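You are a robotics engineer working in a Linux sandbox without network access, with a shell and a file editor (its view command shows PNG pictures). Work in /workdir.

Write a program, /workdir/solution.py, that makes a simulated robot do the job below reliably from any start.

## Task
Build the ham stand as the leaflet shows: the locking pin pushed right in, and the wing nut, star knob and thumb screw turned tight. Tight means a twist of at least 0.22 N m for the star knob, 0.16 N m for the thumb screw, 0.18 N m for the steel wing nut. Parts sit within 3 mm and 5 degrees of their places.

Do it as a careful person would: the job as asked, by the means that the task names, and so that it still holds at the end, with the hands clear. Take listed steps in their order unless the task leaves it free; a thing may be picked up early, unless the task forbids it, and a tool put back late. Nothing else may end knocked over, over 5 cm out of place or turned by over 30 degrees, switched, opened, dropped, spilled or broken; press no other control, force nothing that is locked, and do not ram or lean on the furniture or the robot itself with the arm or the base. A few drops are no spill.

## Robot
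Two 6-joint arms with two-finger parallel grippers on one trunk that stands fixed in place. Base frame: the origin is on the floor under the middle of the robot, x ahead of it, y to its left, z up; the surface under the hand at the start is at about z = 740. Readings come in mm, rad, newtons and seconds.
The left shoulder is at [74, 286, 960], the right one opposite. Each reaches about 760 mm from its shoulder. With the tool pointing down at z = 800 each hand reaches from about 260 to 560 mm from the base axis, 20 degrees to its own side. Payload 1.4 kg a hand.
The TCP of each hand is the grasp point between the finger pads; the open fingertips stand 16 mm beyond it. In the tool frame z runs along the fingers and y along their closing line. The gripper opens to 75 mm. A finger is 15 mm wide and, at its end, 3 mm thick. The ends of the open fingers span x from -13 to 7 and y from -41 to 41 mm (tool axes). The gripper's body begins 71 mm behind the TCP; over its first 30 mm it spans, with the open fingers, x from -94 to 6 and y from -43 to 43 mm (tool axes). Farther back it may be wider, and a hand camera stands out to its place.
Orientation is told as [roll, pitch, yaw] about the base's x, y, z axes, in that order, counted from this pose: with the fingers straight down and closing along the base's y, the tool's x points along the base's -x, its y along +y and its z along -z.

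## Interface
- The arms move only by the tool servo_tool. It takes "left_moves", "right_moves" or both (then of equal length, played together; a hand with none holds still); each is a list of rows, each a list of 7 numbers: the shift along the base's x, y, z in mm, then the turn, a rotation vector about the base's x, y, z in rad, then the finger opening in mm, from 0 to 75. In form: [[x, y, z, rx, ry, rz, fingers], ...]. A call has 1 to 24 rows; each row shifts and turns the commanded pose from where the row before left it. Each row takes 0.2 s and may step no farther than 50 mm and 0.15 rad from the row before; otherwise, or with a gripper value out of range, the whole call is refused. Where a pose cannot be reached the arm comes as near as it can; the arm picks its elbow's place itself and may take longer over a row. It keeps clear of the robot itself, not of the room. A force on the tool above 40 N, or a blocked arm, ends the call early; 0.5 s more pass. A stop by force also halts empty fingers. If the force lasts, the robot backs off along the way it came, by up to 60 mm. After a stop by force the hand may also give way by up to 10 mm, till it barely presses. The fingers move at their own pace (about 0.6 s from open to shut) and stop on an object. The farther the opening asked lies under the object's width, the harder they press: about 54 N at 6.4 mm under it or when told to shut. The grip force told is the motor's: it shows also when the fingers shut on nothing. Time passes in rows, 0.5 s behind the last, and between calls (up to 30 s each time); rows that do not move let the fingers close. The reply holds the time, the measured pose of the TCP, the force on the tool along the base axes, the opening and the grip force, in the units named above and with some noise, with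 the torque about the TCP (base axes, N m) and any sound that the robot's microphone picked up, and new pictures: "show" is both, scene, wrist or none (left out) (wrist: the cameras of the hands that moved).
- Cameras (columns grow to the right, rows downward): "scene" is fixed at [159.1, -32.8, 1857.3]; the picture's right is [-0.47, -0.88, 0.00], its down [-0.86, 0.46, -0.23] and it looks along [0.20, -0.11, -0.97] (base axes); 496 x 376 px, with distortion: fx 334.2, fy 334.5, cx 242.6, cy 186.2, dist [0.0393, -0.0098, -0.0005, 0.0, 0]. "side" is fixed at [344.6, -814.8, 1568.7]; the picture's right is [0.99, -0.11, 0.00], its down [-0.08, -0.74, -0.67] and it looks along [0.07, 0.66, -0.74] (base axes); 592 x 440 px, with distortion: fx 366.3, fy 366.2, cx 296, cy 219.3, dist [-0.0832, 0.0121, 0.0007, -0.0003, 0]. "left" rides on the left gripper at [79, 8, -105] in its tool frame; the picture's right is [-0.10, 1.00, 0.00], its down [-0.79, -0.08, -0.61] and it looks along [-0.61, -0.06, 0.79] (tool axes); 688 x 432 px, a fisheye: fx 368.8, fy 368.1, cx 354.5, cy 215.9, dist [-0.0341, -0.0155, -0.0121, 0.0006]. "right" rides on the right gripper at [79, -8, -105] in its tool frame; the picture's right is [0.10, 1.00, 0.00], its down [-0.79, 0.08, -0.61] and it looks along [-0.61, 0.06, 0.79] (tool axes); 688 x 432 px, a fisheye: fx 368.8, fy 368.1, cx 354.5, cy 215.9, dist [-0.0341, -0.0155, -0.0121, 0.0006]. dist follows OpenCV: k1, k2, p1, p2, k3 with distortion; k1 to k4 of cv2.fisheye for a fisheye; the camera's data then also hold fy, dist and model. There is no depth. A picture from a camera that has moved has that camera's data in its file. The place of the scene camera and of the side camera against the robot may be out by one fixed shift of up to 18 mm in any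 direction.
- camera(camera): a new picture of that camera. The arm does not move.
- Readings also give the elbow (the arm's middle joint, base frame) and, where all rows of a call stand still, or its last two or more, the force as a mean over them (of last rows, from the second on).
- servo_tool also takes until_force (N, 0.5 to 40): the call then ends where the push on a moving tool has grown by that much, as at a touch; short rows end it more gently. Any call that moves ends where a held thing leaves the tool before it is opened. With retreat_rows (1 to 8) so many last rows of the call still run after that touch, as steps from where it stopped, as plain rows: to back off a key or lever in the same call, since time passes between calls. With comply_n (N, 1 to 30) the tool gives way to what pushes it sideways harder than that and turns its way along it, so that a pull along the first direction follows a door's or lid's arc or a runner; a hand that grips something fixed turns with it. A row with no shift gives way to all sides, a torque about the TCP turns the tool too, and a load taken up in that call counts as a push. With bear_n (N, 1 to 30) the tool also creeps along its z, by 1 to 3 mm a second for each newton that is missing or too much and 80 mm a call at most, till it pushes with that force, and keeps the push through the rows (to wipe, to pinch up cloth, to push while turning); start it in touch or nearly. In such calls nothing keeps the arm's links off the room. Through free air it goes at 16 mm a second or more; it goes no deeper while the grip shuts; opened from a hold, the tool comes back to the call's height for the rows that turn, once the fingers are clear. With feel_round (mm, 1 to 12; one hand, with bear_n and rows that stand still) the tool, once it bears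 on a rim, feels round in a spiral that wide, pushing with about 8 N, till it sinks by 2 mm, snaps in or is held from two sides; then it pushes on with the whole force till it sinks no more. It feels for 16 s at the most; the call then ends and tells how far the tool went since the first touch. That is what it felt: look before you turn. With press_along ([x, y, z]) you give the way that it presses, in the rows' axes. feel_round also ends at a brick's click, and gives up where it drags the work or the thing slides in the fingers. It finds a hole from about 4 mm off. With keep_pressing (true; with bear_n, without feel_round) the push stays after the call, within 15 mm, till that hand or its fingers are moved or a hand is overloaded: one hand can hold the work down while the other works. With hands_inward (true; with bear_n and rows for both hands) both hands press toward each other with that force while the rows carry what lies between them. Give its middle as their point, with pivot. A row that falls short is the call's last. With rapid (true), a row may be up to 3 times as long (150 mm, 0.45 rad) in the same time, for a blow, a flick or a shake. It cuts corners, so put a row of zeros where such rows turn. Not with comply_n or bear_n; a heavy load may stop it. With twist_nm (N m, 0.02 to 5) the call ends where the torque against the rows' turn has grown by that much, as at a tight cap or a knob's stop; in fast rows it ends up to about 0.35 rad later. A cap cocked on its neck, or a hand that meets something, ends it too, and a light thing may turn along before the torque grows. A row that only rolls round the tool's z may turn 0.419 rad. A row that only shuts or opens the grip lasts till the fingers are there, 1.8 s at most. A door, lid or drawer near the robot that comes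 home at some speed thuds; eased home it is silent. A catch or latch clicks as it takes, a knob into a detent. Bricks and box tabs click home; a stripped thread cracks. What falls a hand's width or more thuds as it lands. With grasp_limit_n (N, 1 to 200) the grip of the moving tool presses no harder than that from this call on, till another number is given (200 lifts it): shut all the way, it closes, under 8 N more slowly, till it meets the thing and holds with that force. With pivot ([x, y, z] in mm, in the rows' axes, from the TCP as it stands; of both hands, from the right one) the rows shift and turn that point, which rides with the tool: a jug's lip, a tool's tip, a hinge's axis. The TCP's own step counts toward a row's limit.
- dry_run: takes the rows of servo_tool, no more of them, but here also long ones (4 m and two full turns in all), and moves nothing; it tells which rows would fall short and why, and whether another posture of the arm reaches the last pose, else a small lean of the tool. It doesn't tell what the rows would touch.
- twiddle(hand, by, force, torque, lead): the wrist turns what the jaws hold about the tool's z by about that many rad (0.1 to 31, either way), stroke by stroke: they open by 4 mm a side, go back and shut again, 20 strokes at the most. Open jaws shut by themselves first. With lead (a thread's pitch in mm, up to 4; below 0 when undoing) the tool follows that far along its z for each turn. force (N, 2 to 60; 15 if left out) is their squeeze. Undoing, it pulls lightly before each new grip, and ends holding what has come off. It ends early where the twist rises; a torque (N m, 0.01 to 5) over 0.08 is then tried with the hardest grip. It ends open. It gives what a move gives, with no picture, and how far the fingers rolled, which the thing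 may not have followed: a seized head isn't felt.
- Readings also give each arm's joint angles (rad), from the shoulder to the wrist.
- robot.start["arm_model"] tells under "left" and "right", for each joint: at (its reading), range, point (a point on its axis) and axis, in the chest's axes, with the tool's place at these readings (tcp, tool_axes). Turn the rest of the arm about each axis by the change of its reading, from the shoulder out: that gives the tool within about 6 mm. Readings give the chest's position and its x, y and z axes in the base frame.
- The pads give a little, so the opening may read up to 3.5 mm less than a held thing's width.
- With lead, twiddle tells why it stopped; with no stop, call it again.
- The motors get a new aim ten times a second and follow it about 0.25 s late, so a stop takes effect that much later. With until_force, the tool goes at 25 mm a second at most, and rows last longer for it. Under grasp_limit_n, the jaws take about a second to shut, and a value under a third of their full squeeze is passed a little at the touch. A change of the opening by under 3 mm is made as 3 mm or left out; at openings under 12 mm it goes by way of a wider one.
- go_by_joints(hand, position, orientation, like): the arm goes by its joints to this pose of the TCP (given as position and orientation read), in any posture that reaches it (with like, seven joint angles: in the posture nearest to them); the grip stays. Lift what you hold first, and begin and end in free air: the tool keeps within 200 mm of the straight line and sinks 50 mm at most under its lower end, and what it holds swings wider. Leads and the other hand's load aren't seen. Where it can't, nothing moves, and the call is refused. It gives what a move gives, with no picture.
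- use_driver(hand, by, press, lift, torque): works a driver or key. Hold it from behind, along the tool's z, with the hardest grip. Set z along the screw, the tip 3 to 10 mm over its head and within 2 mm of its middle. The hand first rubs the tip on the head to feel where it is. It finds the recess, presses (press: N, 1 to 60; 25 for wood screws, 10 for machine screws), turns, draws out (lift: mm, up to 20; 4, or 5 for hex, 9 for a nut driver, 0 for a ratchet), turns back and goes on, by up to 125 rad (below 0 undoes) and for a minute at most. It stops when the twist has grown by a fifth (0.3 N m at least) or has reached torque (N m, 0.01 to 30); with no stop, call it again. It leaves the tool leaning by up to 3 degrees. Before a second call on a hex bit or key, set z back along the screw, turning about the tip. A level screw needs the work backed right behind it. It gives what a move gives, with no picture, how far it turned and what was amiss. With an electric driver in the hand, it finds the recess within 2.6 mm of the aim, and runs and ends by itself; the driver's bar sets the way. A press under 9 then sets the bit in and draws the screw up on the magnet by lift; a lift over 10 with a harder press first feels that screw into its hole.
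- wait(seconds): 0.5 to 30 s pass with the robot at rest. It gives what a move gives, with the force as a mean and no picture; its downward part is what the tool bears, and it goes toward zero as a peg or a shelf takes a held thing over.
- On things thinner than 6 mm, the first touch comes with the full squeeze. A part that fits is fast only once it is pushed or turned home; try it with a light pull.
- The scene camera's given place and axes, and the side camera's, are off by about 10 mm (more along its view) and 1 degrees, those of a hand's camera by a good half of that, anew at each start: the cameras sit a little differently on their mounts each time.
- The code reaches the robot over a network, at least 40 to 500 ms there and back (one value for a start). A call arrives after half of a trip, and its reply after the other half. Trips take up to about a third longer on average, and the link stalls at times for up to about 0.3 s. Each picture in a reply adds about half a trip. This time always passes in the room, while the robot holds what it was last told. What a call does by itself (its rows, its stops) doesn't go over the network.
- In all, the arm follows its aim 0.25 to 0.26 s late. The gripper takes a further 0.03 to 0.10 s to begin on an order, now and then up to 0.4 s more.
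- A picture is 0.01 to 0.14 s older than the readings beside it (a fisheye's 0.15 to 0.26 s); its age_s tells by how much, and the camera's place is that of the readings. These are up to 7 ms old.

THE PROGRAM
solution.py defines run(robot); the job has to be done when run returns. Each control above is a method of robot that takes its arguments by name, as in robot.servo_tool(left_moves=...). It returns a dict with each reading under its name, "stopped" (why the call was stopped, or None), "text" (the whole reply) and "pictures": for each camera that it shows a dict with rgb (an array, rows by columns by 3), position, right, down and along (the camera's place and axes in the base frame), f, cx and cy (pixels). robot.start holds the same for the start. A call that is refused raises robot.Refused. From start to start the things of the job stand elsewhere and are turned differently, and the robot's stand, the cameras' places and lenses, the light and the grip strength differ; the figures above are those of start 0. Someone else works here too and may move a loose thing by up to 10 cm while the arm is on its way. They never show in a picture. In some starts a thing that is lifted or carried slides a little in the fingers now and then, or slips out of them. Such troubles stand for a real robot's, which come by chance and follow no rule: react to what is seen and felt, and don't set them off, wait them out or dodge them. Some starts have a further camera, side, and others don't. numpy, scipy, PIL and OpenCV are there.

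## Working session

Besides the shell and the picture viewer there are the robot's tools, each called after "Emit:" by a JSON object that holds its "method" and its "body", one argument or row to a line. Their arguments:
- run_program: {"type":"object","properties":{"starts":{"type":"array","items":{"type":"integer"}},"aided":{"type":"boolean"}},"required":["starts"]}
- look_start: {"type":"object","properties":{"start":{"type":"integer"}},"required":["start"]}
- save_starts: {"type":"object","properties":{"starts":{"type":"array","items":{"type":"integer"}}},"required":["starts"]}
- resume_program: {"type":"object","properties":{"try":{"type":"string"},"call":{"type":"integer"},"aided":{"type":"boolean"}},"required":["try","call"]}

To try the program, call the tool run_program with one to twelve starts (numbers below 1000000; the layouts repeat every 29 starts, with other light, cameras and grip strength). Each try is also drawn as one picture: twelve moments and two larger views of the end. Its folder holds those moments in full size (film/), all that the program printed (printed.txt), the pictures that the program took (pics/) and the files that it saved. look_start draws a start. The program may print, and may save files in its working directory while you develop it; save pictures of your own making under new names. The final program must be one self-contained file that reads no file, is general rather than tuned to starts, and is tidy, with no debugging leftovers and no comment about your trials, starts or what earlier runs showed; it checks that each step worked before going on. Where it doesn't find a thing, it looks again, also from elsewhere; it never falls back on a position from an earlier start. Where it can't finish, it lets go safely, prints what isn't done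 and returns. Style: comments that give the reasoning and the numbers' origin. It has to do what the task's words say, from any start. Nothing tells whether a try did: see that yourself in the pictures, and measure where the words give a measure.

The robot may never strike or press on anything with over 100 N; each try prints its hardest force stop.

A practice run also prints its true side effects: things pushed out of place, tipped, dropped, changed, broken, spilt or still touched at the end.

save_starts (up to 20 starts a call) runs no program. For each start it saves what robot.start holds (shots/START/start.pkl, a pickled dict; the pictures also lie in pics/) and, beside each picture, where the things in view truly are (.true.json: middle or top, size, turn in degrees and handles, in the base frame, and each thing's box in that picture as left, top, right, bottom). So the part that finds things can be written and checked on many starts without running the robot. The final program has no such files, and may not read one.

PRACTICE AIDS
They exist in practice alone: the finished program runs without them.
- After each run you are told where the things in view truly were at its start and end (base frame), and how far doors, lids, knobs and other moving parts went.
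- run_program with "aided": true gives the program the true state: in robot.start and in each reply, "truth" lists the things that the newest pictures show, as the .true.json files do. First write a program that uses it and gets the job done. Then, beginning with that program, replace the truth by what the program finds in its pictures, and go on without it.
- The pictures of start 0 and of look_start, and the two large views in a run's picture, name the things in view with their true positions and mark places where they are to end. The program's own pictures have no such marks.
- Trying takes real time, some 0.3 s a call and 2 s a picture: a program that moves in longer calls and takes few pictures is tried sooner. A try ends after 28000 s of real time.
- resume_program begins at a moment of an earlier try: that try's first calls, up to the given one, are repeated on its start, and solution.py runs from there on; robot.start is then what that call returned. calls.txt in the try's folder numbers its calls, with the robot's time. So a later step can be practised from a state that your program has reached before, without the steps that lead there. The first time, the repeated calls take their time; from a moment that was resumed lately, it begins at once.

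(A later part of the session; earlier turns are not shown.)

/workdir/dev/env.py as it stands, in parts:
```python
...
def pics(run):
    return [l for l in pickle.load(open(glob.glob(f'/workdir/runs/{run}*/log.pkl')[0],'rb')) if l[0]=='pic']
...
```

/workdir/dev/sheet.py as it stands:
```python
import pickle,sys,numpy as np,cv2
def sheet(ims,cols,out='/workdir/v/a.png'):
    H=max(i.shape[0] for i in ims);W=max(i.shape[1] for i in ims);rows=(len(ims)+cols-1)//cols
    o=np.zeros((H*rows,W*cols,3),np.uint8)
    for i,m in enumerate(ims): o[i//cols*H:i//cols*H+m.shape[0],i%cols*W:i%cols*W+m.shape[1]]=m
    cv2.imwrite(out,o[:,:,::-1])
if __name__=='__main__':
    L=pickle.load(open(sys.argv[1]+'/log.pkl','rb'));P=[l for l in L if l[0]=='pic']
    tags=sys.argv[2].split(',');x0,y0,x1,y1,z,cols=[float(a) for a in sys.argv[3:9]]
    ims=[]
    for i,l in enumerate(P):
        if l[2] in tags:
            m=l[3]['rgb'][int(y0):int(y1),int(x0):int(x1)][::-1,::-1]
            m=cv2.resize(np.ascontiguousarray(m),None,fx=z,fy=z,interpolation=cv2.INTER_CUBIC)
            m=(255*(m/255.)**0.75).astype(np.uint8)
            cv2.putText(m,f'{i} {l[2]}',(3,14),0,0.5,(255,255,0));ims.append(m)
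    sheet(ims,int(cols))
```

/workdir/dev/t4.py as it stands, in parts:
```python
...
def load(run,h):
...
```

```bash
cd /workdir; cat src/a_geometry.py src/c_vision.py
```

```text
import itertools

import cv2
import numpy as np
from scipy.spatial import ConvexHull
from scipy.spatial.transform import Rotation

# ------------------------------------------------------------------ geometry
# Lengths are in mm, angles in rad. A pose is a 4 x 4 matrix; a twist is a
# shift followed by a rotation vector.

DEG = np.pi / 180
X, Y, Z = np.eye(3)


def rot(vector):
    """Rotation matrix of a rotation vector."""
    return cv2.Rodrigues(np.asarray(vector, float))[0]


def rotvec(matrix):
    return Rotation.from_matrix(matrix[:3, :3]).as_rotvec()


def pose(place=(0, 0, 0), turn=None):
    out = np.eye(4)
    out[:3, 3] = place
    if turn is not None:
        out[:3, :3] = turn if np.ndim(turn) == 2 else rot(turn)
    return out


def inv(a):
    return pose(-a[:3, :3].T @ a[:3, 3], a[:3, :3].T)


def apply(a, points):
    return np.asarray(points, float) @ a[:3, :3].T + a[:3, 3]


def from_twist(twist):
    return pose(twist[:3], twist[3:])


def to_twist(a):
    return np.r_[a[:3, 3], rotvec(a)]


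def shifted(a, shift):
    """The pose moved along the base's axes."""
    return pose(shift) @ a


def turned(a, point, vector):
    """The pose turned about a point, both given in the base frame."""
    return pose(point, vector) @ pose(-np.asarray(point, float)) @ a


def between(a, b, share):
    """Straight line for the place, even turn for the axes."""
    turn = rot(share * rotvec(b[:3, :3] @ a[:3, :3].T))
    return pose(a[:3, 3] + share * (b[:3, 3] - a[:3, 3]), turn @ a[:3, :3])


def apart(a, b):
    """Distance and angle between two poses."""
    return norm(a[:3, 3] - b[:3, 3]), norm(rotvec(a[:3, :3].T @ b[:3, :3]))


def norm(vector):
    return float(np.linalg.norm(vector))


def unit(vector):
    return vector / (np.linalg.norm(vector, axis=-1, keepdims=True) + 1e-12)


def wrap(angle, period=2 * np.pi):
    return (angle + period / 2) % period - period / 2


def heading(vector):
    return float(np.arctan2(vector[1], vector[0]))


class Solid:
    """A convex body, the hull of some points, less convex holes.

    A smooth one shows only its silhouette.
    """

    def __init__(self, points, holes=(), smooth=False):
        self.points, self.holes, self.smooth = np.asarray(points, float), holes, smooth
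        hull = ConvexHull(self.points)
        first = np.unique(hull.equations.round(4) + 0.0, axis=0, return_index=True)[1]
        self.planes = hull.equations[first]
        self.edges = []
        for i, (corners, neighbours) in enumerate(zip(hull.simplices, hull.neighbors)):
            for k, j in enumerate(neighbours):
                n1, n2 = hull.equations[i, :3], hull.equations[j, :3]
                if i < j and n1 @ n2 < 0.9999:
                    self.edges.append((*np.delete(corners, k), n1, n2))

    def span(self, eye, rays, grow):
        """Where the rays eye + t * ray enter and leave the hull."""
        height = self.planes[:, :3] @ eye + self.planes[:, 3] - grow
        rate = rays @ self.planes[:, :3].T + 1e-12
        t = -height / rate
        return (np.where(rate < 0, t, 0).max(axis=1).clip(0),
                np.where(rate > 0, t, 1).min(axis=1).clip(max=1))

    def hides(self, eye, rays, grow):
        enter, leave = self.span(eye, rays, grow)
        hit = enter < leave
        for hole in self.holes:
            index = np.flatnonzero(hit)
            a, b = hole.span(eye, rays[index], 0.1)
            hit[index[(a <= enter[index]) & (b >= leave[index])]] = False
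        return hit

    def distance(self, points):
        """A lower bound of the distance to the hull; negative inside."""
        return (points @ self.planes[:, :3].T + self.planes[:, 3]).max(axis=1)


class Model:
    """Solids in one frame, with points spread along their edges."""

    def __init__(self, solids, step=2.0):
        self.solids = solids
        rows = []
        for solid in solids:
            for body in (solid, *solid.holes):
                for i, j, n1, n2 in body.edges:
                    a, b = body.points[i], body.points[j]
                    crease = n1 @ n2 < np.cos(35 * DEG) and not solid.smooth
                    if crease or body is solid:
                        count = max(1, round(norm(b - a) / step))
                        for share in (np.arange(count) + 0.5) / count:
                            rows.append([*(a + share * (b - a)), *unit(b - a), *n1, *n2,
                                         crease, body is not solid, norm(b - a) / count])
        rows = np.array(rows).reshape(-1, 15)
        self.points, self.tangents, self.n1, self.n2 = np.split(rows[:, :12], 4, axis=1)
        self.crease, self.of_hole, self.length = rows[:, 12] > 0, rows[:, 13] > 0, rows[:, 14]
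        # Where two solids meet flush, one face of the edge is buried and no edge shows.
        def buried(direction):
            return self.distance(self.points + 0.2 * direction) < 0
        across = unit(self.n1 - self.n2)
        self.seam = (buried(across) | buried(-across)) & ~buried(self.n1 + self.n2) & ~self.of_hole
        corners = np.vstack([solid.points for solid in solids])
        self.corners = corners[ConvexHull(corners).vertices]
        self.middle = (corners.min(axis=0) + corners.max(axis=0)) / 2
        self.radius = np.linalg.norm(corners - self.middle, axis=1).max()

    def hides(self, eye, points, grow=-0.15):
        hidden = np.zeros(len(points), bool)
        rays = points - eye
        # Only rays that pass through the bounding sphere can be blocked.
        t = (rays @ (self.middle - eye) / (rays ** 2).sum(axis=1)).clip(0, 1)
        near = np.linalg.norm(eye + t[:, None] * rays - self.middle, axis=1) < self.radius + 3
        for solid in self.solids:
            index = np.flatnonzero(near & ~hidden)
            if len(index):
                hidden[index] = solid.hides(eye, rays[index], grow)
        return hidden

    def outline(self, eye):
        """Indices of the edge points that show as an edge from the eye."""
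        sight = eye - self.points
        front1, front2 = (self.n1 * sight).sum(axis=1) > 0, (self.n2 * sight).sum(axis=1) > 0
        index = np.flatnonzero((self.of_hole | (front1 != front2) | (self.crease & front1)) & ~self.seam)
        return index[~self.hides(eye, self.points[index])]

    def distance(self, points):
        return np.min([solid.distance(points) for solid in self.solids], axis=0)


def box(x, y, z):
    return np.array(list(itertools.product(x, y, z)), float)


def both(half):
    return -half, half


def lathe(profile, centre=(0, 0), sides=24):
    """Points of a round body along z, from (radius, z) pairs."""
    angles = np.arange(sides) * 2 * np.pi / sides
    return np.array([[centre[0] + r * np.cos(a), centre[1] + r * np.sin(a), z]
                     for r, z in profile for a in angles])


def along_y(points):
    """Lays a body that was built along z along y."""
    return points[:, [0, 2, 1]]


def plate(outline, y):
    """A flat piece from its (x, z) outline and its span in y."""
    return np.array([[x, side, z] for x, z in outline for side in y], float)


# ------------------------------------------------------------------ pictures

class View:
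    """A picture with its lens. The camera's frame is right, down, along."""

    def __init__(self, picture):
        self.rgb = np.asarray(picture["rgb"])
        self.size = np.array(self.rgb.shape[1::-1])
        self.focal = np.array([picture["f"], picture.get("fy", picture["f"])])
        self.centre = np.array([picture["cx"], picture["cy"]])
        self.dist = np.asarray(picture.get("dist", np.zeros(5)), float)
        self.fisheye = picture.get("model") == "fisheye"
        axes = np.column_stack([picture[name] for name in ("right", "down", "along")])
        self.told = pose(picture["position"], Rotation.from_matrix(axes).as_matrix())
        # In logarithms a shadow shifts the first channel only, and a colour
        # cast adds a constant; the 12 keeps the grain of dark parts small.
        r, g, b = np.moveaxis(np.log(self.rgb.astype(np.float32) + 12), 2, 0)
        self.channels = cv2.GaussianBlur(np.dstack([(r + g + b) / 3, r - g, g - b]), (0, 0), 0.6)

    def project(self, points):
        x, y, z = np.moveaxis(points, -1, 0)
        k = self.dist
        if self.fisheye:
            radius = np.hypot(x, y) + 1e-9
            angle = np.arctan2(radius, z)
            a2 = np.minimum(angle, 1.15) ** 2
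            scale = angle * (1 + a2 * (k[0] + a2 * (k[1] + a2 * (k[2] + a2 * k[3])))) / radius
            flat = np.stack([x * scale, y * scale], axis=-1)
        else:
            x, y = x / np.maximum(z, 1), y / np.maximum(z, 1)
            r2 = np.minimum(x * x + y * y, 2)
            scale = 1 + r2 * (k[0] + r2 * (k[1] + r2 * k[4]))
            flat = np.stack([x * scale + 2 * k[2] * x * y + k[3] * (r2 + 2 * x * x),
                             y * scale + 2 * k[3] * x * y + k[2] * (r2 + 2 * y * y)], axis=-1)
        return flat * self.focal + self.centre

    def inside(self, pixels, margin=4):
        ok = ((pixels > margin) & (pixels < self.size - 1 - margin)).all(axis=-1)
        if self.fisheye:  # the lens's circle ends about 355 px from the middle
            ok &= np.linalg.norm(pixels - self.centre, axis=-1) < 345
        return ok


def sample(image, pixels):
    pixels = pixels.astype(np.float32)
    return cv2.remap(image, pixels[..., 0], pixels[..., 1], cv2.INTER_LINEAR,
                     borderMode=cv2.BORDER_REPLICATE)


class Edges:
    """A model's visible edges in one view, and the picture's contrast across them."""

    STEP = 0.5  # px between samples across an edge

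    def __init__(self, view, model, seen, others, reach):
        eye = inv(seen)[:3, 3]
        index = model.outline(eye)
        points = apply(seen, model.points[index])
        keep = view.inside(view.project(points))
        for other, other_seen, grow in others:
            back = inv(other_seen)
            keep[keep] = ~other.hides(back[:3, 3], apply(back, points[keep]), grow)
        self.index, points = index[keep], points[keep]
        self.view, self.points = view, model.points[self.index]
        self.pixels = view.project(points)
        along = view.project(points + 0.1 * model.tangents[self.index] @ seen[:3, :3].T) - self.pixels
        # A point stands for as many pixels of edge as it covers, up to the
        # 5 px over which its contrast is averaged.
        self.weight = np.minimum(10 * np.linalg.norm(along, axis=1) * model.length[self.index], 5) / 5
        along = unit(along)
        self.normals = along @ [[0, 1], [-1, 0]]
        self.offsets = np.arange(-reach - 2, reach + 2.1, self.STEP)
        self.contrast = np.zeros((len(points), len(self.offsets)), np.float32)
        if len(points):
            line = self.pixels[:, None] + self.offsets[:, None] * self.normals[:, None]
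            colour = sum(sample(view.channels, line + s * along[:, None]) for s in (-2, -1, 0, 1, 2)) / 5
            step = (colour[:, 4:] - colour[:, :-4]) * np.float32([1, 2.5, 1.5])
            self.contrast[:, 2:-2] = np.linalg.norm(step, axis=2)

    def shift(self, seen):
        """How far each point moves across its edge when the model is seen at this pose."""
        return ((self.view.project(apply(seen, self.points)) - self.pixels) * self.normals).sum(axis=1)


def peaks(contrast, offsets):
    """Offsets and strengths (0 to 1) of the contrast's maxima along each line."""
    a, b, c = contrast[:, :-2], contrast[:, 1:-1], contrast[:, 2:]
    top = (b > a) & (b >= c)
    place = offsets[1:-1] + Edges.STEP * 0.5 * (a - c) / np.minimum(a - 2 * b + c, -1e-6) * top
    # Grain and wood figure give steps of about 0.05; true edges mostly over 0.15.
    return place, np.where(top, b ** 2 / (b ** 2 + 0.12 ** 2), 0)


def search(slopes, place, strength, weight, mean, reach, rng):
    """The state, in units of its prior, that lays the most points on edges."""
    grid = np.arange(-reach, reach + 0.1, 0.5)
    hits = np.zeros((len(place), len(grid)), np.float32)
    rows, columns = np.nonzero(strength)
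    cells = np.round((place[rows, columns] + reach) * 2).astype(int).clip(0, len(grid) - 1)
    hits[rows, cells] = strength[rows, columns]
    hits[:, [0, -1]] = 0
    some = rng.permutation(len(place))[:350]
    hits, slopes, weight = hits[some], slopes[some], weight[some] * len(place) / len(some)
    states, spread = mean[None], 1.0
    for width in np.geomspace(max(reach / 8, 1), 0.8, 5):
        field = hits
        for k in range(1, int(4 * width) + 1):
            near = cv2.dilate(hits, np.ones((1, 2 * k + 1), np.uint8))
            field = np.maximum(field, near * np.float32(np.exp(-0.5 * (k / 2 / width) ** 2)))
        steps = rng.standard_normal((1500, len(mean))) * spread
        if len(states) > 1:
            # Stay within a few widths in the picture, but roam where the picture says little.
            values, axes = np.linalg.eigh(slopes.T @ slopes / len(slopes))
            steps = steps * np.minimum(1, 1.2 * width / spread / np.sqrt(values.clip(1e-9))) @ axes.T
        states = np.vstack([states, states[rng.integers(len(states), size=len(steps))] + steps])
        cells = np.round((states @ slopes.T + reach) * 2).astype(int).clip(0, len(grid) - 1)
        score = field[np.arange(len(slopes)), cells] @ weight - 1.0 * ((states - mean) ** 2).sum(axis=1)
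        states, spread = states[np.argsort(-score)[:25]], spread * 0.7
    return states[0]


class Fit:
    """Fits a state to the edges in some views.

    scene(state) lists (view, model, the model's pose in the camera, what may
    hide it). The state starts from zero, with the spread given in sigma.
    """

    def __init__(self, scene, sigma, start=None, rough=True):
        sigma = np.asarray(sigma, float)
        state = np.zeros(len(sigma)) if start is None else start / sigma
        rng = np.random.default_rng(0)
        for stage in range(0 if rough else 2, 4):
            items = scene(state * sigma)
            nudged = [scene((state + 0.01 * axis) * sigma) for axis in np.eye(len(sigma))]
            reach = (30, 12, 5, 4)[stage]
            self.edges = [Edges(*item, reach) for item in items]
            slopes = np.vstack([np.column_stack([100 * e.shift(n[i][2]) for n in nudged])
                                for i, e in enumerate(self.edges)])
            weight = np.concatenate([e.weight for e in self.edges])
            self.support, self.count, self.score = 0.0, weight.sum(), 0.0
            self.state, self.covariance = state * sigma, np.diag(sigma ** 2)
            if self.count < 3:
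                return
            place, strength = peaks(np.vstack([e.contrast for e in self.edges]), self.edges[0].offsets)
            step = np.zeros(len(sigma))
            if stage < 2:
                step = search(slopes, place, strength, weight, -state if stage == 0 else step, reach, rng)
            for width in (1.5, 1.2, 1.0, 0.8, 0.7, 0.6, 0.6, 0.6):
                miss = place - (slopes @ step)[:, None]
                chance = strength * np.exp(-0.5 * (miss / width) ** 2)
                total = chance.sum(axis=1)
                miss = (chance * miss).sum(axis=1) / (total + 1e-9)
                # Neighbouring points share their errors, so each counts as 1 px of noise.
                trust = weight * total ** 2 / (total + 0.1) / np.maximum(total, 0.5)
                information = slopes.T @ (slopes * trust[:, None]) + np.eye(len(sigma))
                step = step + np.linalg.solve(information, slopes.T @ (trust * miss) - state - step)
            state = state + step
        self.state = state * sigma
        self.covariance = np.linalg.inv(information) * np.outer(sigma, sigma)
        self.trust, self.miss = trust, miss
        self.score = float(weight @ chance.max(axis=1))
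        self.support = self.score / self.count
```

```bash
cd /workdir; cat dev/env.py dev/base0.py dev/pm.py dev/pfit.py
```

```text
import glob,pickle,json,sys,time,os
_src=''.join(open(f).read() for f in sorted(glob.glob('/workdir/src/*.py')))
exec(compile(_src,'/workdir/all.py','exec'),globals());open('/workdir/all.py','w').write(_src)
np.set_printoptions(precision=3,suppress=True,linewidth=200)
sys.path.insert(0,'/workdir/dev')
from sheet import sheet
def overlay(view,items,z=2,crop=None,pad=15,gam=0.75,flip=True,size=None,label=''):
    """items: (model, seen, others)"""
    P=[Edges(view,m,s,o,2).pixels for m,s,o in items]
    A=np.vstack(P)
    if crop is None:
        if len(A)==0: crop=(0,0,688,432)
        else: crop=(*np.maximum(A.min(0)-pad,0).astype(int),*np.minimum(A.max(0)+pad,view.size).astype(int))
    x0,y0,x1,y1=crop
    if size: z=min(size[0]/(x1-x0),size[1]/(y1-y0))
    m=cv2.resize(view.rgb[y0:y1,x0:x1],None,fx=z,fy=z,interpolation=cv2.INTER_CUBIC)
    m=(255*(m/255.)**gam).astype(np.uint8)
    for k,p in enumerate(P):
        for u,v in (p-[x0,y0]+0.5)*z-0.5:
            cv2.circle(m,(int(u*8),int(v*8)),6,[(255,0,0),(0,0,255),(255,0,255),(0,255,255),(255,255,0)][k%5],-1,cv2.LINE_AA,3)
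    if flip: m=np.ascontiguousarray(m[::-1,::-1])
    cv2.putText(m,str(label),(3,14),0,0.5,(255,255,0))
    return m
def pics(run):
    return [l for l in pickle.load(open(glob.glob(f'/workdir/runs/{run}*/log.pkl')[0],'rb')) if l[0]=='pic']
def rectify(view,S,xr,yr,z=8,grid=5,label=''):
    "plane z=0 of the frame S (in camera)"
    u,v=np.meshgrid(np.arange(xr[0],xr[1],1/z),np.arange(yr[1],yr[0],-1/z))
    px=view.project(apply(S,np.dstack([u,v,0*u]))).astype(np.float32)
    m=cv2.remap(view.rgb,px[...,0],px[...,1],cv2.INTER_CUBIC);m=(255*(m/255.)**.7).astype(np.uint8)
    for x in range(int(np.ceil(xr[0]/grid))*grid,xr[1],grid):
        for y in range(int(np.ceil(yr[0]/grid))*grid,yr[1],grid):
            cv2.circle(m,(int((x-xr[0])*z),int((yr[1]-y)*z)),1,(255,0,0) if x==0 or y==0 else (0,0,255),-1)
    cv2.putText(m,str(label),(3,14),0,0.5,(255,255,0));return m
def truepose(run,name):
    L=pickle.load(open(glob.glob(f'/workdir/runs/{run}*/log.pkl')[0],'rb'))
    for l in L:
        for t in l[-1]['truth']:
            if t['name'].endswith(name): return pose(t['centre'],Z*t['yaw']*DEG)
import numpy as np, time, os, sys, pickle
from scipy.spatial.transform import Rotation as Rot
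np.set_printoptions(precision=3,suppress=True,linewidth=200)
R0 = np.diag([-1., 1., -1.])
def ori2R(o): return Rot.from_euler('xyz', o).as_matrix() @ R0
def rv(w): return Rot.from_rotvec(w).as_matrix()
def logR(R): return Rot.from_matrix(R).as_rotvec()
def TT(R,p):
    T=np.eye(4);T[:3,:3]=R;T[:3,3]=p;return T
def inv(T): return TT(T[:3,:3].T,-T[:3,:3].T@T[:3,3])
LIM=np.array([[-2.58309, 3.01942], [-1.53589, 2.05949], [0.03491, 3.05433], [-1.53589, 1.53589], [0.03491, 3.10669], [-2.05949, 2.05949]])
Q0=np.array([0,0,np.pi/2,np.pi/2,np.pi/2,0])
def chain(h,q):
    s=1 if h=='left' else -1
    P=np.array([[60,300*s,919.1],[80,300*s,960],[80,300*s,1224],[325,300*s,1284],[364.5,300*s,1210],[325,300*s,1174.7]],float)
    A=np.array([[0,0,-s],[0,1,0],[0,1,0],[0,1,0],[s,0,0],[0,0,s]],float)
    T=np.eye(4);Ps=[];As=[]
    for j in range(6):
        Ps.append(T[:3,:3]@P[j]+T[:3,3]);As.append(T[:3,:3]@A[j])
        R=rv(A[j]*(q[j]-Q0[j]));T=T@TT(R,P[j]-R@P[j])
    return T@TT(R0,[281,300*s,1043.7]),np.array(Ps),np.array(As)
def fk(h,q): return chain(h,q)[0]
def jac(h,q):
    T,P,A=chain(h,q)
    return np.vstack([np.cross(A,T[:3,3]-P).T,A.T])
def ik(h,T,q):
    q=np.array(q,float)
    for i in range(50):
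        F=fk(h,q);e=np.r_[T[:3,3]-F[:3,3],logR(T[:3,:3]@F[:3,:3].T)]
        if np.abs(e[:3]).max()<1e-3 and np.abs(e[3:]).max()<1e-5:break
        d=np.linalg.solve(jac(h,q),e);q+=d*min(1,0.3/np.abs(d).max())
    return q
def qof(r,h): return np.array(r[h+'_joint angles'])[[0,1,3,4,5,6]]
def Tof(r,h): return TT(ori2R(r[h+'_orientation']),r[h+'_position'])
class Dev:
    def __init__(s,robot):
        s.robot=robot;s.r=robot.start;s.cmd={h:Tof(s.r,h) for h in ('left','right')};s.op={h:75 for h in s.cmd};s.log=[]
    def go(s,h,T,op=None,n=None,still=0,**kw):
        if op is not None: s.op[h]=op
        C=s.cmd[h];d=T[:3,3]-C[:3,3];w=logR(T[:3,:3]@C[:3,:3].T)
        n=n or int(max(1,np.ceil(np.linalg.norm(d)/40),np.ceil(np.linalg.norm(w)/0.14)))
        rows=[list(d/n)+list(w/n)+[s.op[h]]]*n+[[0]*6+[s.op[h]]]*still
        for i in range(0,len(rows),24):
            s.r=s.robot.servo_tool(**{h+'_moves':rows[i:i+24]},**kw)
        s.cmd[h]=T.copy()
        if s.r['stopped'] : print('STOP',s.r['stopped'])
        s.log.append(('go',h,T.copy(),{k:v for k,v in s.r.items() if k!='pictures'}))
        return s.r
    def pic(s,h,tag=''):
        r=s.robot.camera(camera=h);s.log.append(('pic',h,tag,r['pictures'][h],{k:v for k,v in s.r.items() if k!='pictures'}));return r['pictures'][h]
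    def save(s): pickle.dump(s.log,open('log.pkl','wb'))
def tool(yaw,pitch=0,roll=0):
    """pitch>0: fingers lean forward"""
    return rv([0,0,np.radians(yaw)])@rv([0,-np.radians(pitch),0])@rv([np.radians(roll),0,0])@R0
def okq(q,m=0.02): return np.all(q>LIM[:,0]+m) and np.all(q<LIM[:,1]-m)
QN=np.array([0,0.4,1.5,1.1,1.57,0])
def reach(h,T):
    try:q=ik(h,T,QN)
    except Exception: return False
    return okq(q) and np.linalg.norm(fk(h,q)[:3,3]-T[:3,3])<0.1
def truth(r): return {t['name'].split()[-1]:t for t in r['truth']}
def goq(D,h,q1,op=None,still=1):
    if op is not None: D.op[h]=op
    q0=ik(h,D.cmd[h],qof(D.r,h));n=int(np.ceil(max(np.abs(q1-q0).max()/0.07,1)))
    while True:
        Ts=[fk(h,q0+(q1-q0)*k/n) for k in range(n+1)]
        rows=[list(b[:3,3]-a[:3,3])+list(logR(b[:3,:3]@a[:3,:3].T))+[D.op[h]] for a,b in zip(Ts,Ts[1:])]
        R=np.array(rows)
        if np.linalg.norm(R[:,:3],axis=1).max()<45 and np.linalg.norm(R[:,3:6],axis=1).max()<0.14:break
        n+=1
    rows+=[[0]*6+[D.op[h]]]*still
    for i in range(0,len(rows),24):
        D.r=D.robot.servo_tool(**{h+'_moves':rows[i:i+24]})
        if D.r['stopped']: print('STOP',D.r['stopped'])
    D.cmd[h]=Ts[-1]
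    D.log.append(('go',h,Ts[-1].copy(),{k:v for k,v in D.r.items() if k!='pictures'}))
    e=qof(D.r,h)-q1
    if np.abs(e).max()>0.1:
        print('off',e,D.r['text'][-300:]);D.cmd[h]=Tof(D.r,h)
def pts(h,q):
    T,P,A=chain(h,q)
    g=np.array([[0,0,16],[0,40,16],[0,-40,16],[-94,43,-71],[-94,-43,-71],[100,0,-105],[79,0,-130]])@T[:3,:3].T+T[:3,3]
    return np.vstack([g,P[3:]])
def calib(D,h,b,N,rng):
    s=1 if h=='left' else -1;k=0
    while k<N:
        q=rng.uniform([-0.4,-0.7,0.7,-1.2,0.4,-1.9],[1.1,1.0,2.3,1.45,2.74,1.9]);T=fk(h,q)
        cam=T[:3,3]+T[:3,:3]@[79,0,-105];d=T[:3,:3].T@(b+[0,s*60,0]-cam);L=np.linalg.norm(d)
        if L>480 or d@[-0.42,0,0.91]/L<0.93: continue
        q0=ik(h,D.cmd[h],qof(D.r,h))
        G=np.vstack([pts(h,q0+(q-q0)*t) for t in np.linspace(0.1,1,10)])
        if G[:,2].min()<850 or G[:,0].max()>620 or G[:,0].min()<170 or (G[:,1]*s).min()<-130 or (G[:,1]*s).max()>470: continue
        if np.any((G[:,0]>440)&(G[:,1]>100)&(G[:,2]<950)): continue
        goq(D,h,q);D.pic(h,'cal');k+=1
from pfit import *
def board(p):
    T=p['T'];bx=p['bx'];b=p['b'];m=p['m'];H=p['H']
    rec=Solid(box((p['r0'],p['r1']),both(p['rw']),(T-p['rd'],T)))
    cross=[Solid(along_y(lathe([(p['hr'],s*m),(p['hr'],s*p['by'])],(bx,p['hz']),16))) for s in(-1,1)]
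    mort=Solid(box((bx-m,bx+m),both(m),(p['mz'],H)))
    return [Solid(box(both(200),both(p['W']),(p['F'],T)),[rec]),Solid(box((bx-b,bx+b),both(p['by']),(T,H)),[mort]+cross),
      Solid(lathe([(p['pr'],T),(p['pr'],T+p['ph']-1),(p['pr']-1,T+p['ph'])],(p['px'],0),16)),
      Solid(lathe([(p['sr'],T),(p['sr'],T+p['sh']-1.5),(p['sr']-1.5,T+p['sh'])],(p['sx'],0),16))]
PB=dict(T=24,H=64,W=80,F=3,mz=24,bx=150,b=35,by=35,m=15.5,r0=-25,r1=100,rw=45,rd=6,hr=5,hz=44,pr=4,ph=8,px=-152,sr=4,sh=18,sx=-70)
PB.update(F=6,mz=24,m=15.3,r0=-25,r1=95.3,rw=46.1,rd=0.2,hr=4.3,hz=46,pr=4,ph=9,px=-150,sr=3.2,sx=-68,b=34.8,by=34.8,W=79.9)
def mir(o): return [(-x,z) for x,z in o]
def nut(p):
    o=[(p['a0'],p['z0']),(p['x1'],p['z1']),(18,p['z2']),(p['x3'],p['z3']),(p['x4'],21),(p['x5'],p['z5']),(p['a0'],p['z6'])]
    return [Solid(lathe([(p['r0'],0),(p['r1'],p['h'])],sides=20),[Solid(lathe([(p['hr'],0),(p['hr'],p['h'])],sides=12))]),Solid(plate(o,both(p['t']))),Solid(plate(mir(o),both(p['t'])))]
PN=dict(a0=5.5,z0=2,x1=12,z1=6,z2=14,x3=17.3,z3=18.5,x4=14,x5=11,z5=19.5,z6=9,r0=7,r1=6.5,h=10,hr=3.2,t=1.7)
def screw(p):
    o=[(p['x0'],p['c1']),(17,p['z1']),(17,p['z2']),(p['x3'],p['z3']),(p['x4'],65)]
    return [Solid(lathe([(p['r']-.8,0),(p['r'],1),(p['r'],p['c0'])],sides=16)),Solid(lathe([(p['R'],p['c0']),(p['R'],p['c1'])],sides=20)),Solid(plate(o+mir(o),both(p['t'])))]
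PS=dict(x0=7,c0=38,c1=44,z1=54,z2=60,x3=15.5,z3=63.3,x4=12,r=3.5,R=8,t=2.5)
def knob(p):
    S=[Solid(lathe([(p['r'],0),(p['r'],p['z0'])]))]
    def ring(a,z,k):
        return [[k*r*np.cos(a+s*b),k*r*np.sin(a+s*b),z] for r,b in((p['R'],4*DEG),(p['R1'],13*DEG),(p['R2'],30*DEG)) for s in(-1,1)]
    for i in range(6):
        a=i*60*DEG
        S.append(Solid(ring(a,p['z0'],1)+ring(a,p['z1'],1)+ring(a,p['H'],p['k']/20)+[[-3*np.cos(a),-3*np.sin(a),p['z0']],[-3*np.cos(a),-3*np.sin(a),p['H']]]))
    return S
PK=dict(r=14,z0=10,z1=20,H=23,R=20,R1=18.7,R2=16.3,k=17)
def pin(p):
    return [Solid(box(both(p['w']),(-p['l'],0),both(p['w']))),Solid(along_y(lathe([(p['r'],0),(p['r'],p['L']-p['c']),(p['r2'],p['L'])],sides=16)))]
PP=dict(w=10.8,l=22,r=4,L=64,c=3,r2=2.8)
def arm(p):
    return [Solid(box((p['e']-130,p['e']),both(p['w']),(0,p['h'])),[Solid(box(both(p['a']),both(p['a']),(0,p['h']))),Solid(box((-p['d']-p['b'],-p['d']+p['b']),both(p['b']),(0,p['h'])))])]
PA=dict(e=22,w=20,h=20,a=9.3,b=7.3,d=85)
def upright(p):
    return [Solid(box(both(p['w']),both(p['w']),(0,p['h'])),[Solid(along_y(lathe([(p['hr'],-p['w']),(p['hr'],p['w'])],(0,p['hz']),16)))]),
      Solid(np.vstack([box(both(p['t']),both(p['t']),(p['h'],p['h1']-p['c'])),box(both(p['t']-p['c']),both(p['t']-p['c']),(p['h1'],))])),
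      Solid(lathe([(p['r'],p['h1']),(p['r'],184),(p['r']-1,185)],sides=16))]
PU=dict(w=15,h=150,hr=4.3,hz=22,t=9,h1=169,c=2,r=3.5)
def rest(p):
    w=p['w'];t=p['t'];x0=p['x0']
    S=[Solid(box((x0,x0+130),both(w),(0,t)),[Solid(lathe([(p['h1'],0),(p['h1'],t)],sides=16)),Solid(lathe([(p['h2'],0),(p['h2'],t)],(p['d'],0),16))])]
    for s in(-1,1):
        S.append(Solid(box((x0,p['fx']),(s*(w-t),s*w),(t,p['fz']))))
        S.append(Solid([[x,s*(y-k*t*.7),z+k*t*.7] for k in(0,1) for x,y,z in((x0,w,p['wz']),(p['wx'],w,p['wz']),(p['tx0'],p['ty'],p['tz']),(p['tx1'],p['ty'],p['tz']))]))
    for x in(p['s0'],p['s1']):
        S.append(Solid(lathe([(p['sr'],t),(p['sr'],p['sz']),(.3,p['sh'])],(x,0),10)))
    return S
PR=dict(w=20,t=2.5,x0=-30,h1=4.3,h2=3.8,d=82,fx=45,fz=14,wz=13,wx=22,tx0=-22,tx1=13,ty=58,tz=48,s0=-18,s1=18,sr=2.2,sz=18,sh=25)
def alx(P): return P[:,[2,0,1]]
def ring(p):
    c=p['c'];w=p['w'];b=p['b']
    return [Solid(alx(lathe([(p['R'],-w),(p['R'],w)],(0,c),48)),[Solid(alx(lathe([(p['r'],-w),(p['r'],w)],(0,c),48)))]),
      Solid(box(both(b),both(p['by']),(c+p['R']-1.5,p['H'])),[Solid(lathe([(p['hr'],p['H']-10),(p['hr'],p['H'])],sides=16))]),
      Solid(box(both(p['f']),both(p['fy']),(0,c-p['R']+1))),Solid(box(both(p['g']),both(p['g']),(-19,0)))]
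PG=dict(c=39,w=11,R=35.5,r=31.5,b=10,by=10,H=86,hr=3.8,f=10,fy=10,g=7)
def holder(p):
    return [Solid(box(both(95),both(p['w']),(0,p['h'])),[Solid(box((p['x']-p['a'],p['x']+p['a']),both(p['a']),(5,p['h']))),Solid(lathe([(p['r'],7),(p['r'],p['h'])],(p['sx'],0),16))])]
PH=dict(w=40,h=45,x=-60,a=15.5,r=4.5,sx=70)
def knob(p):
    S=[Solid(lathe([(p['r'],0),(p['r'],p['z0'])]),smooth=True)]
    def ring(a,z,k):
        return [[k*r*np.cos(a+s*b),k*r*np.sin(a+s*b),z] for r,b in((p['R'],4*DEG),(p['R1'],12*DEG),(p['R2'],32*DEG)) for s in(-1,1)]
    for i in range(6):
        a=i*60*DEG
        S.append(Solid(ring(a,p['z0'],1)+ring(a,p['z1'],1)+ring(a,p['H'],p['k']/20)+[[-3*np.cos(a),-3*np.sin(a),p['z0']],[-3*np.cos(a),-3*np.sin(a),p['H']]],smooth=True))
    return S
PK=dict(r=14,z0=10,z1=20,H=23,R=19.9,R1=18.3,R2=15.5,k=17)
PN.update(a0=5,z0=1.3,x1=11.3,z1=4,z2=12.3,x3=17.2,z3=18.8,x4=13.7,x5=10.3,z5=20.3,z6=9.7,r0=6.8,r1=6.6,hr=3)
PS.update(x0=8.4,z1=52,z2=60.7,r=3.65,R=8.1,t=2.2)
PP.update(l=23.5,L=62.5,w=10.7,c=2,r2=2.5)
from env import *
import env
def bodies(solids): return [(b,b is s) for s in solids for b in (s,*s.holes)]
def topo(solids,step):
    T=[]
    for k,(body,own) in enumerate(bodies(solids)):
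        for i,j,n1,n2 in body.edges:
            if n1@n2<np.cos(35*DEG) or own:
                c=max(1,round(norm(body.points[j]-body.points[i])/step))
                T+=[(k,i,j,s) for s in (np.arange(c)+.5)/c]
    return T
def tpts(solids,T):
    B=[b.points for b,_ in bodies(solids)]
    return np.array([B[k][i]*(1-s)+B[k][j]*s for k,i,j,s in T])
class DarkMask:
    "occluder from a static mask; used with identity pose"
    def __init__(s,view,grow=4):
        m=(view.rgb.max(2)<115).astype(np.uint8);m[290:,:]=m[290:,:];m[:165]=0
        m=cv2.morphologyEx(m,cv2.MORPH_OPEN,np.ones((3,3)))
        n,l,st,_=cv2.connectedComponentsWithStats(m);m=(l==l[425,350]).astype(np.uint8)
        s.m=cv2.dilate(m,np.ones((2*grow+1,)*2));s.v=view
    def hides(s,eye,pts,grow):
        p=s.v.project(pts).round().astype(int);return s.m[p[:,1].clip(0,431),p[:,0].clip(0,687)]>0
_P=pics('008');MASK={'right':[(DarkMask(View(_P[80][3])),np.eye(4),0)],'left':[(DarkMask(View(_P[85][3])),np.eye(4),0)]}
def pfit(fn,p,free,obs,step=2,iters=6,sp=3.,widths=(3,2,1.5,1,.7,.6),sig=(3,3,3,.03,.03,.03),common=None):
    """obs: list of [view,S,others]; per view free pose (about the object) unless common sigma given"""
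    p=dict(p);n=len(free)
    for it in range(iters):
        so=fn(p);M=Model(so,step);T=topo(so,step);assert len(T)==len(M.points)
        D=[(tpts(fn({**p,k:p[k]+.01}),T)-M.points)/.01 for k in free]
        w=widths[min(it,len(widths)-1)];Js=[];pk=[];W=[]
        N=n+(6*len(obs) if common is None else 6)
        for a,(v,S,o) in enumerate(obs):
            e=Edges(v,M,S,o,int(3*w+2))
            J=np.zeros((len(e.index),N))
            for k in range(n): J[:,k]=((v.project(apply(S,e.points+.01*D[k][e.index]))-e.pixels)*e.normals).sum(1)/.01*sp
            for k in range(6):
                d=np.zeros(6);d[k]=(common or sig)[k]*.01;J[:,n+(6*a if common is None else 0)+k]=e.shift(S@from_twist(d))/.01
            Js.append(J);pk.append(peaks(e.contrast,e.offsets));W.append(e.weight)
        J=np.vstack(Js);pl=np.vstack([a for a,b in pk]);st=np.vstack([b for a,b in pk]);W=np.concatenate(W);x=np.zeros(N)
        for _ in range(8):
            miss=pl-(J@x)[:,None];ch=st*np.exp(-.5*(miss/w)**2);tot=ch.sum(1);miss=(ch*miss).sum(1)/(tot+1e-9)
            tr=W*tot**2/(tot+.1)/np.maximum(tot,.5);H=J.T@(J*tr[:,None])+np.eye(N);x+=np.linalg.solve(H,J.T@(tr*miss)-x)
        for k in range(n):p[free[k]]+=x[k]*sp
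        for a,o in enumerate(obs): o[1]=o[1]@from_twist((x[n+6*a:n+6*a+6]*sig) if common is None else x[n:]*common)
    sd=np.sqrt(np.diag(np.linalg.inv(H)))[:n]*sp
    print('support',round((W@ch.max(1))/W.sum(),3),'rms',round(np.sqrt(tr@miss**2/tr.sum()),3),', '.join(f'{k}={p[k]:.2f}({s:.2f})' for k,s in zip(free,sd)))
    return p
```

View /workdir/start0/pics/000_side.png

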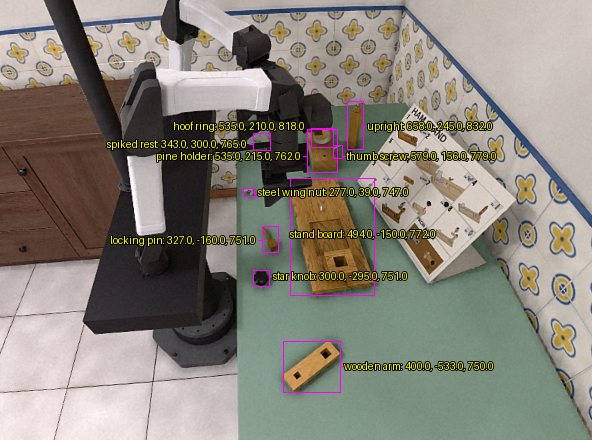

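```bash
cd /workdir; cat solution.py | tail -30; cat runs/007_start0/printed.txt | tail -40; cat dev/t4.py dev/t9.py dev/t10.py; python -c "
import json
print(open('shots/0/'+[f for f in __import__('os').listdir('shots/0') if f.endswith('true.json')][0]).read()[:3000]) if any(f.endswith('true.json') for f in __import__('os').listdir('shots/0')) else print(__import__('os').listdir('shots/0'), __import__('os').listdir('shots/0/pics'))"
```

```text
    g=np.array([[0,0,16],[0,40,16],[0,-40,16],[-94,43,-71],[-94,-43,-71],[100,0,-105],[79,0,-130]])@T[:3,:3].T+T[:3,3]
    return np.vstack([g,P[3:]])
def calib(D,h,b,N,rng):
    s=1 if h=='left' else -1;k=0
    while k<N:
        q=rng.uniform([-0.4,-0.7,0.7,-1.2,0.4,-1.9],[1.1,1.0,2.3,1.45,2.74,1.9]);T=fk(h,q)
        cam=T[:3,3]+T[:3,:3]@[79,0,-105];d=T[:3,:3].T@(b+[0,s*60,0]-cam);L=np.linalg.norm(d)
        if L>480 or d@[-0.42,0,0.91]/L<0.93: continue
        q0=ik(h,D.cmd[h],qof(D.r,h))
        G=np.vstack([pts(h,q0+(q-q0)*t) for t in np.linspace(0.1,1,10)])
        if G[:,2].min()<850 or G[:,0].max()>620 or G[:,0].min()<170 or (G[:,1]*s).min()<-130 or (G[:,1]*s).max()>470: continue
        if np.any((G[:,0]>440)&(G[:,1]>100)&(G[:,2]<950)): continue
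        goq(D,h,q);D.pic(h,'cal');k+=1
def run(robot):
    D=Dev(robot);tr=truth(robot.start)
    def view(h,tag,c,yaw,pitch,off,high=850):
        R=tool(yaw,pitch);T=TT(R,np.array(c)-R@np.array(off))
        if not reach(h,T): print('no',tag,yaw,pitch);return
        U=D.cmd[h].copy();U[2,3]=max(U[2,3],high);D.go(h,U)
        U=T.copy();U[2,3]=max(U[2,3],high);D.go(h,U)
        D.go(h,T,still=2);D.pic(h,tag)
    D.go('right',TT(R0,[260,-380,950]))
    for n in('nut','screw'):
        for yaw,p in((0,-15),(60,-10),(-60,-15),(-120,0),(-30,20),(10,25)):
            view('left',n,tr[n]['centre'],yaw,p,[35,0,30] if p<=0 else [25,0,22],high=850)
    D.go('left',TT(R0,[330,200,980]));D.go('left',TT(R0,[300,380,980]))
    for n in('knob','pin'):
        for yaw,p in((0,-15),(-70,-10),(70,0),(0,30),(-40,30)):
            view('right',n,tr[n]['centre'],yaw,p,[40,0,38] if p<=0 else [25,0,30],high=850)
    D.save()
STOP stopped in row 5 (right hand): the force on the tool passed its limit at 40 N (the readings are from after the stop); the commanded pose is now the measured one
no studs 90 -10
no nut -70 0
no knob 0 30
no screw 0 0
no screw 50 10
STOP stopped in row 6 (left hand): the arm was blocked (hand on something outside); the commanded pose is now the measured one
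no upright 0 0
no upright 50 10
no upright -50 10
from env import *
import base0
def mount(h):
    s=1 if h=='left' else -1
    al=unit(np.array([-.6094,-.0599*s,.7906]));ri=np.array([-.0978*s,.9952,0]);ri=unit(ri-al*(ri@al))
    return pose([79,7.85*s,-104.85],np.column_stack([ri,np.cross(al,ri),al]))
def grav(h,q):
    T,P,A=base0.chain(h,q)
    C=[(P[1]+P[2])/2,(P[2]+P[3])/2,(P[3]+P[4])/2,P[5],T[:3,3]+T[:3,:3]@[-40,0,-90]];m=[1.5,1.0,.4,.4,.7]
    return np.array([sum(mm*9.81*np.cross(c-P[j],-Z)@A[j]/1000 for k,(c,mm) in enumerate(zip(C,m)) if k+1>=j) for j in range(6)])
def load(run,h):
    O=pickle.load(open(f'cal{run}.pkl','rb'))
    D=[o for o in O if o['h']==h and o['sup']>0.6]
    Mt=[to_twist(inv(mount(h))@inv(base0.Tof(o['r'],h))@o['told']) for o in D]
    print(h,len(D),'told mount',np.mean(Mt,0),np.std(Mt,0))
    Mo=mount(h)@from_twist(np.mean(Mt,0))
    for o in D:
        o['qq']=base0.ik(h,o['told']@inv(Mo),o['q']);o['g']=grav(h,o['q']);o['dir']=np.sign(o['q']-o['qprev'])
        o['W']=np.linalg.inv(np.linalg.cholesky(o['cov']+np.diag([.1,.1,.1,.0003,.0003,.0003])**2))
    return D,Mo
def solve(h,D,Mo,feat,names=None):
    n=feat(D[0]).shape[1];x=np.zeros(12+n);sg=np.r_[.5,.5,.3,.001,.001,.005,[8]*3,[.02]*3,[.05]*n]
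    for o in D:o['F']=feat(o)
    def res(o,y):
        C=base0.fk(h,o['qq']+y[12:])@Mo@from_twist(y[6:12])
        return to_twist(inv(C)@o['B']@from_twist(y[:6])@inv(o['S']))
    for it in range(6):
        H=np.diag(sg**-2);g=-x/sg**2;E=[];c=0
        for o in D:
            y=np.r_[x[:12],o['F']@x[12:]];e=res(o,y);E.append(e)
            J=np.column_stack([(res(o,y+1e-4*a)-e)/1e-4 for a in np.eye(18)]);J=o['W']@np.hstack([J[:,:12],J[:,12:]@o['F']]);e=o['W']@e
            w=1/np.sqrt(1+e@e/30);H+=w*J.T@J;g-=w*J.T@e;c+=np.sqrt(e@e);o['e']=E[-1];o['chi']=np.sqrt(e@e)
        x+=np.linalg.solve(H,g)
    E=np.array(E);print(' chi',round(c/len(D),2),'mad',np.median(abs(E),0)*1.48*[1,1,1,1000,1000,1000])
    return x,np.sqrt(np.diag(np.linalg.inv(H)))
if __name__=='__main__':
  for h in('left','right'):
    D,Mo=load(sys.argv[1],h)
    I=np.eye(6);dg=np.diag
    for name,feat in(('off',lambda o:I),('g',lambda o:np.hstack([I,dg(o['g'])])),('g dir',lambda o:np.hstack([I,dg(o['g']),dg(o['dir'])])),
       ('g dir*free sg',lambda o:np.hstack([I,dg(o['g']),dg(o['dir']*np.exp(-(o['g']/.1)**2)),dg(np.tanh(o['g']/.1))])),
       ('g dir sg',lambda o:np.hstack([I,dg(o['g']),dg(o['dir']),dg(np.tanh(o['g']/.1))])),
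       ('g dir sg q',lambda o:np.hstack([I,dg(o['g']),dg(o['dir']),dg(np.tanh(o['g']/.1)),dg(o['qq']-base0.QN)])),
       ):
        print(name,end='');x,sd=solve(h,D,Mo,feat)
        if 'sg' in name:
            y=x.reshape(-1,6)*1000;y[:2,:3]/=1000;print(y.round(1))
from pm import *
RX=pose(turn=X*90*DEG)
def getobs(run,tag,name,fn,p,offs,step=1.5,idx=None,sig=[12,12,12,.05,.05,.05],extra=[]):
    P=pics(run);obs=[];M=Model(fn(p),step)
    for i,l in enumerate(P):
        if (l[2]==tag if idx is None else i in idx):
            v=View(l[3]);o=MASK[l[1]];best=None
            for off in offs:
                S=inv(v.told)@truepose(run,name)@off
                # coarse: shift only
                for d in ([0,0],[12,0],[-12,0],[0,12],[0,-12]):
                    S0=pose([*d,0])@S
                    f=Fit(lambda x:[(v,M,S0@from_twist(x),o)],[7,7,7,.03,.03,.03]);S1=S0@from_twist(f.state)
                    if best is None or f.support>best[0]:best=(f.support,S1)
            print(i,round(best[0],2),end='; ');obs.append([v,best[1],o])
    return obs
def show(fn,p,obs,size=(320,300),cols=6,step=1.5):
    M=Model(fn(p),step);return [overlay(v,[(M,S,o)],size=size) for v,S,o in obs]
FZ=pose(turn=Z*np.pi)
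if __name__=='__main__':
    O={}
    O['nut']=getobs('010','nut','nut',nut,PN,[RX@pose([0,0,-10.5])])+getobs('007','nut','nut',nut,PN,[RX@pose([0,0,-10.5])],idx=[8,9,11])
    O['screw']=getobs('010','screw','screw',screw,PS,[RX@pose([0,0,-32.5])])
    O['knob']=getobs('010','knob','knob',knob,PK,[pose([0,0,-11.5])])+getobs('007','knob','knob',knob,PK,[pose([0,0,-11.5])])
    O['pin']=getobs('010','pin','pin',pin,PP,[pose([0,-21,0]),FZ@pose([0,-21,0])])+getobs('007','pin','pin',pin,PP,[pose([0,-21,0]),FZ@pose([0,-21,0])],idx=[13,15,16])
    O['arm']=getobs('007','arm','arm',arm,PA,[pose([43,0,-10]),FZ@pose([43,0,-10])])
    O['rest']=getobs('007','rest','rest',rest,PR,[pose([-35,0,-25]),FZ@pose([-35,0,-25])])
    O['ring']=getobs('007','ring','ring',ring,PG,[pose([0,0,-33])],idx=[33,34,35,36,37])
    O['holder']=getobs('007','ring','holder',holder,PH,[pose([0,0,-22])],idx=[33,34,35,36,37],step=3)
    O['upright']=getobs('007','upright','upright',upright,PU,[pose([0,0,-92]),pose([0,0,-92],Z*np.pi/2)])
    pickle.dump(O,open('obs.pkl','wb'))
    for n,fn,p,free in(('nut',nut,PN,None),('screw',screw,PS,None),('knob',knob,PK,[k for k in PK if k!='R']),('pin',pin,PP,[k for k in PP if k!='L'])):
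        print();print(n,end=' ');p.update(pfit(fn,p,free or list(p),O[n],1.5,sp=1.,widths=(2,1.5,1,.8,.7,.6)))
    sheet(sum([show(fn,p,O[n])[:6] for n,fn,p in(('nut',nut,PN),('screw',screw,PS),('knob',knob,PK),('pin',pin,PP))],[]),6)
from t9 import *
O=pickle.load(open('obs.pkl','rb'))
offs=[pose([0,0,-11.5],Z*a*DEG) for a in(0,30)]
O['knob']=getobs('010','knob','knob',knob,PK,offs)+getobs('007','knob','knob',knob,PK,offs)
A=(('knob',knob,PK,[k for k in PK if k not in('R','H')]),('rest',rest,PR,[k for k in PR if k not in('t',)]),('ring',ring,PG,[k for k in PG if k not in('g','c')]),('arm',arm,PA,None),('upright',upright,PU,None),('holder',holder,PH,None))
for n,fn,p,free in A:
    print();print(n,end=' ');p.update(pfit(fn,p,free or list(p),O[n],1.5,sp=2.,iters=9,widths=(4,3,2,2,1.5,1,.8,.7,.6)))
pickle.dump(O,open('obs.pkl','wb'))
sheet(show(knob,PK,O['knob'],(400,330))[:5]+show(rest,PR,O['rest'][:2]+O['rest'][3:6],(400,330))+show(ring,PG,O['ring'],(400,330))+show(arm,PA,O['arm'][:1],(400,330))+show(upright,PU,O['upright'][:4],(400,330)),5)
['start.pkl', 'pics'] ['000_scene.png', '000_left.json', '000_left.png', '000_side.true.json', '000_scene.json', '000_scene.true.json', '000_right.true.json', '000_right.png', '000_left.true.json', '000_side.json', '000_right.json', '000_side.png']
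```

```bash
cd /workdir; python -c "
import json
for t in json.load(open('shots/0/pics/000_side.true.json')): print(t)
"; cd dev; python -c "
from env import *
P=pics('008')
sheet([np.ascontiguousarray((255*(P[i][3]['rgb'][::-1,::-1]/255.)**.6).astype(np.uint8)) for i in (80,82,84,90,91,92,93,94)],2)
print([(P[i][1],P[i][2]) for i in range(80,95)])
"
```

```text
time_s
things
[('right', 'fing'), ('right', 'fing'), ('right', 'fing'), ('right', 'fing'), ('right', 'fing'), ('left', 'fing'), ('left', 'fing'), ('left', 'fing'), ('left', 'fing'), ('left', 'fing'), ('right', 'grip'), ('right', 'grip'), ('right', 'grip'), ('right', 'grip'), ('right', 'grip')]
```

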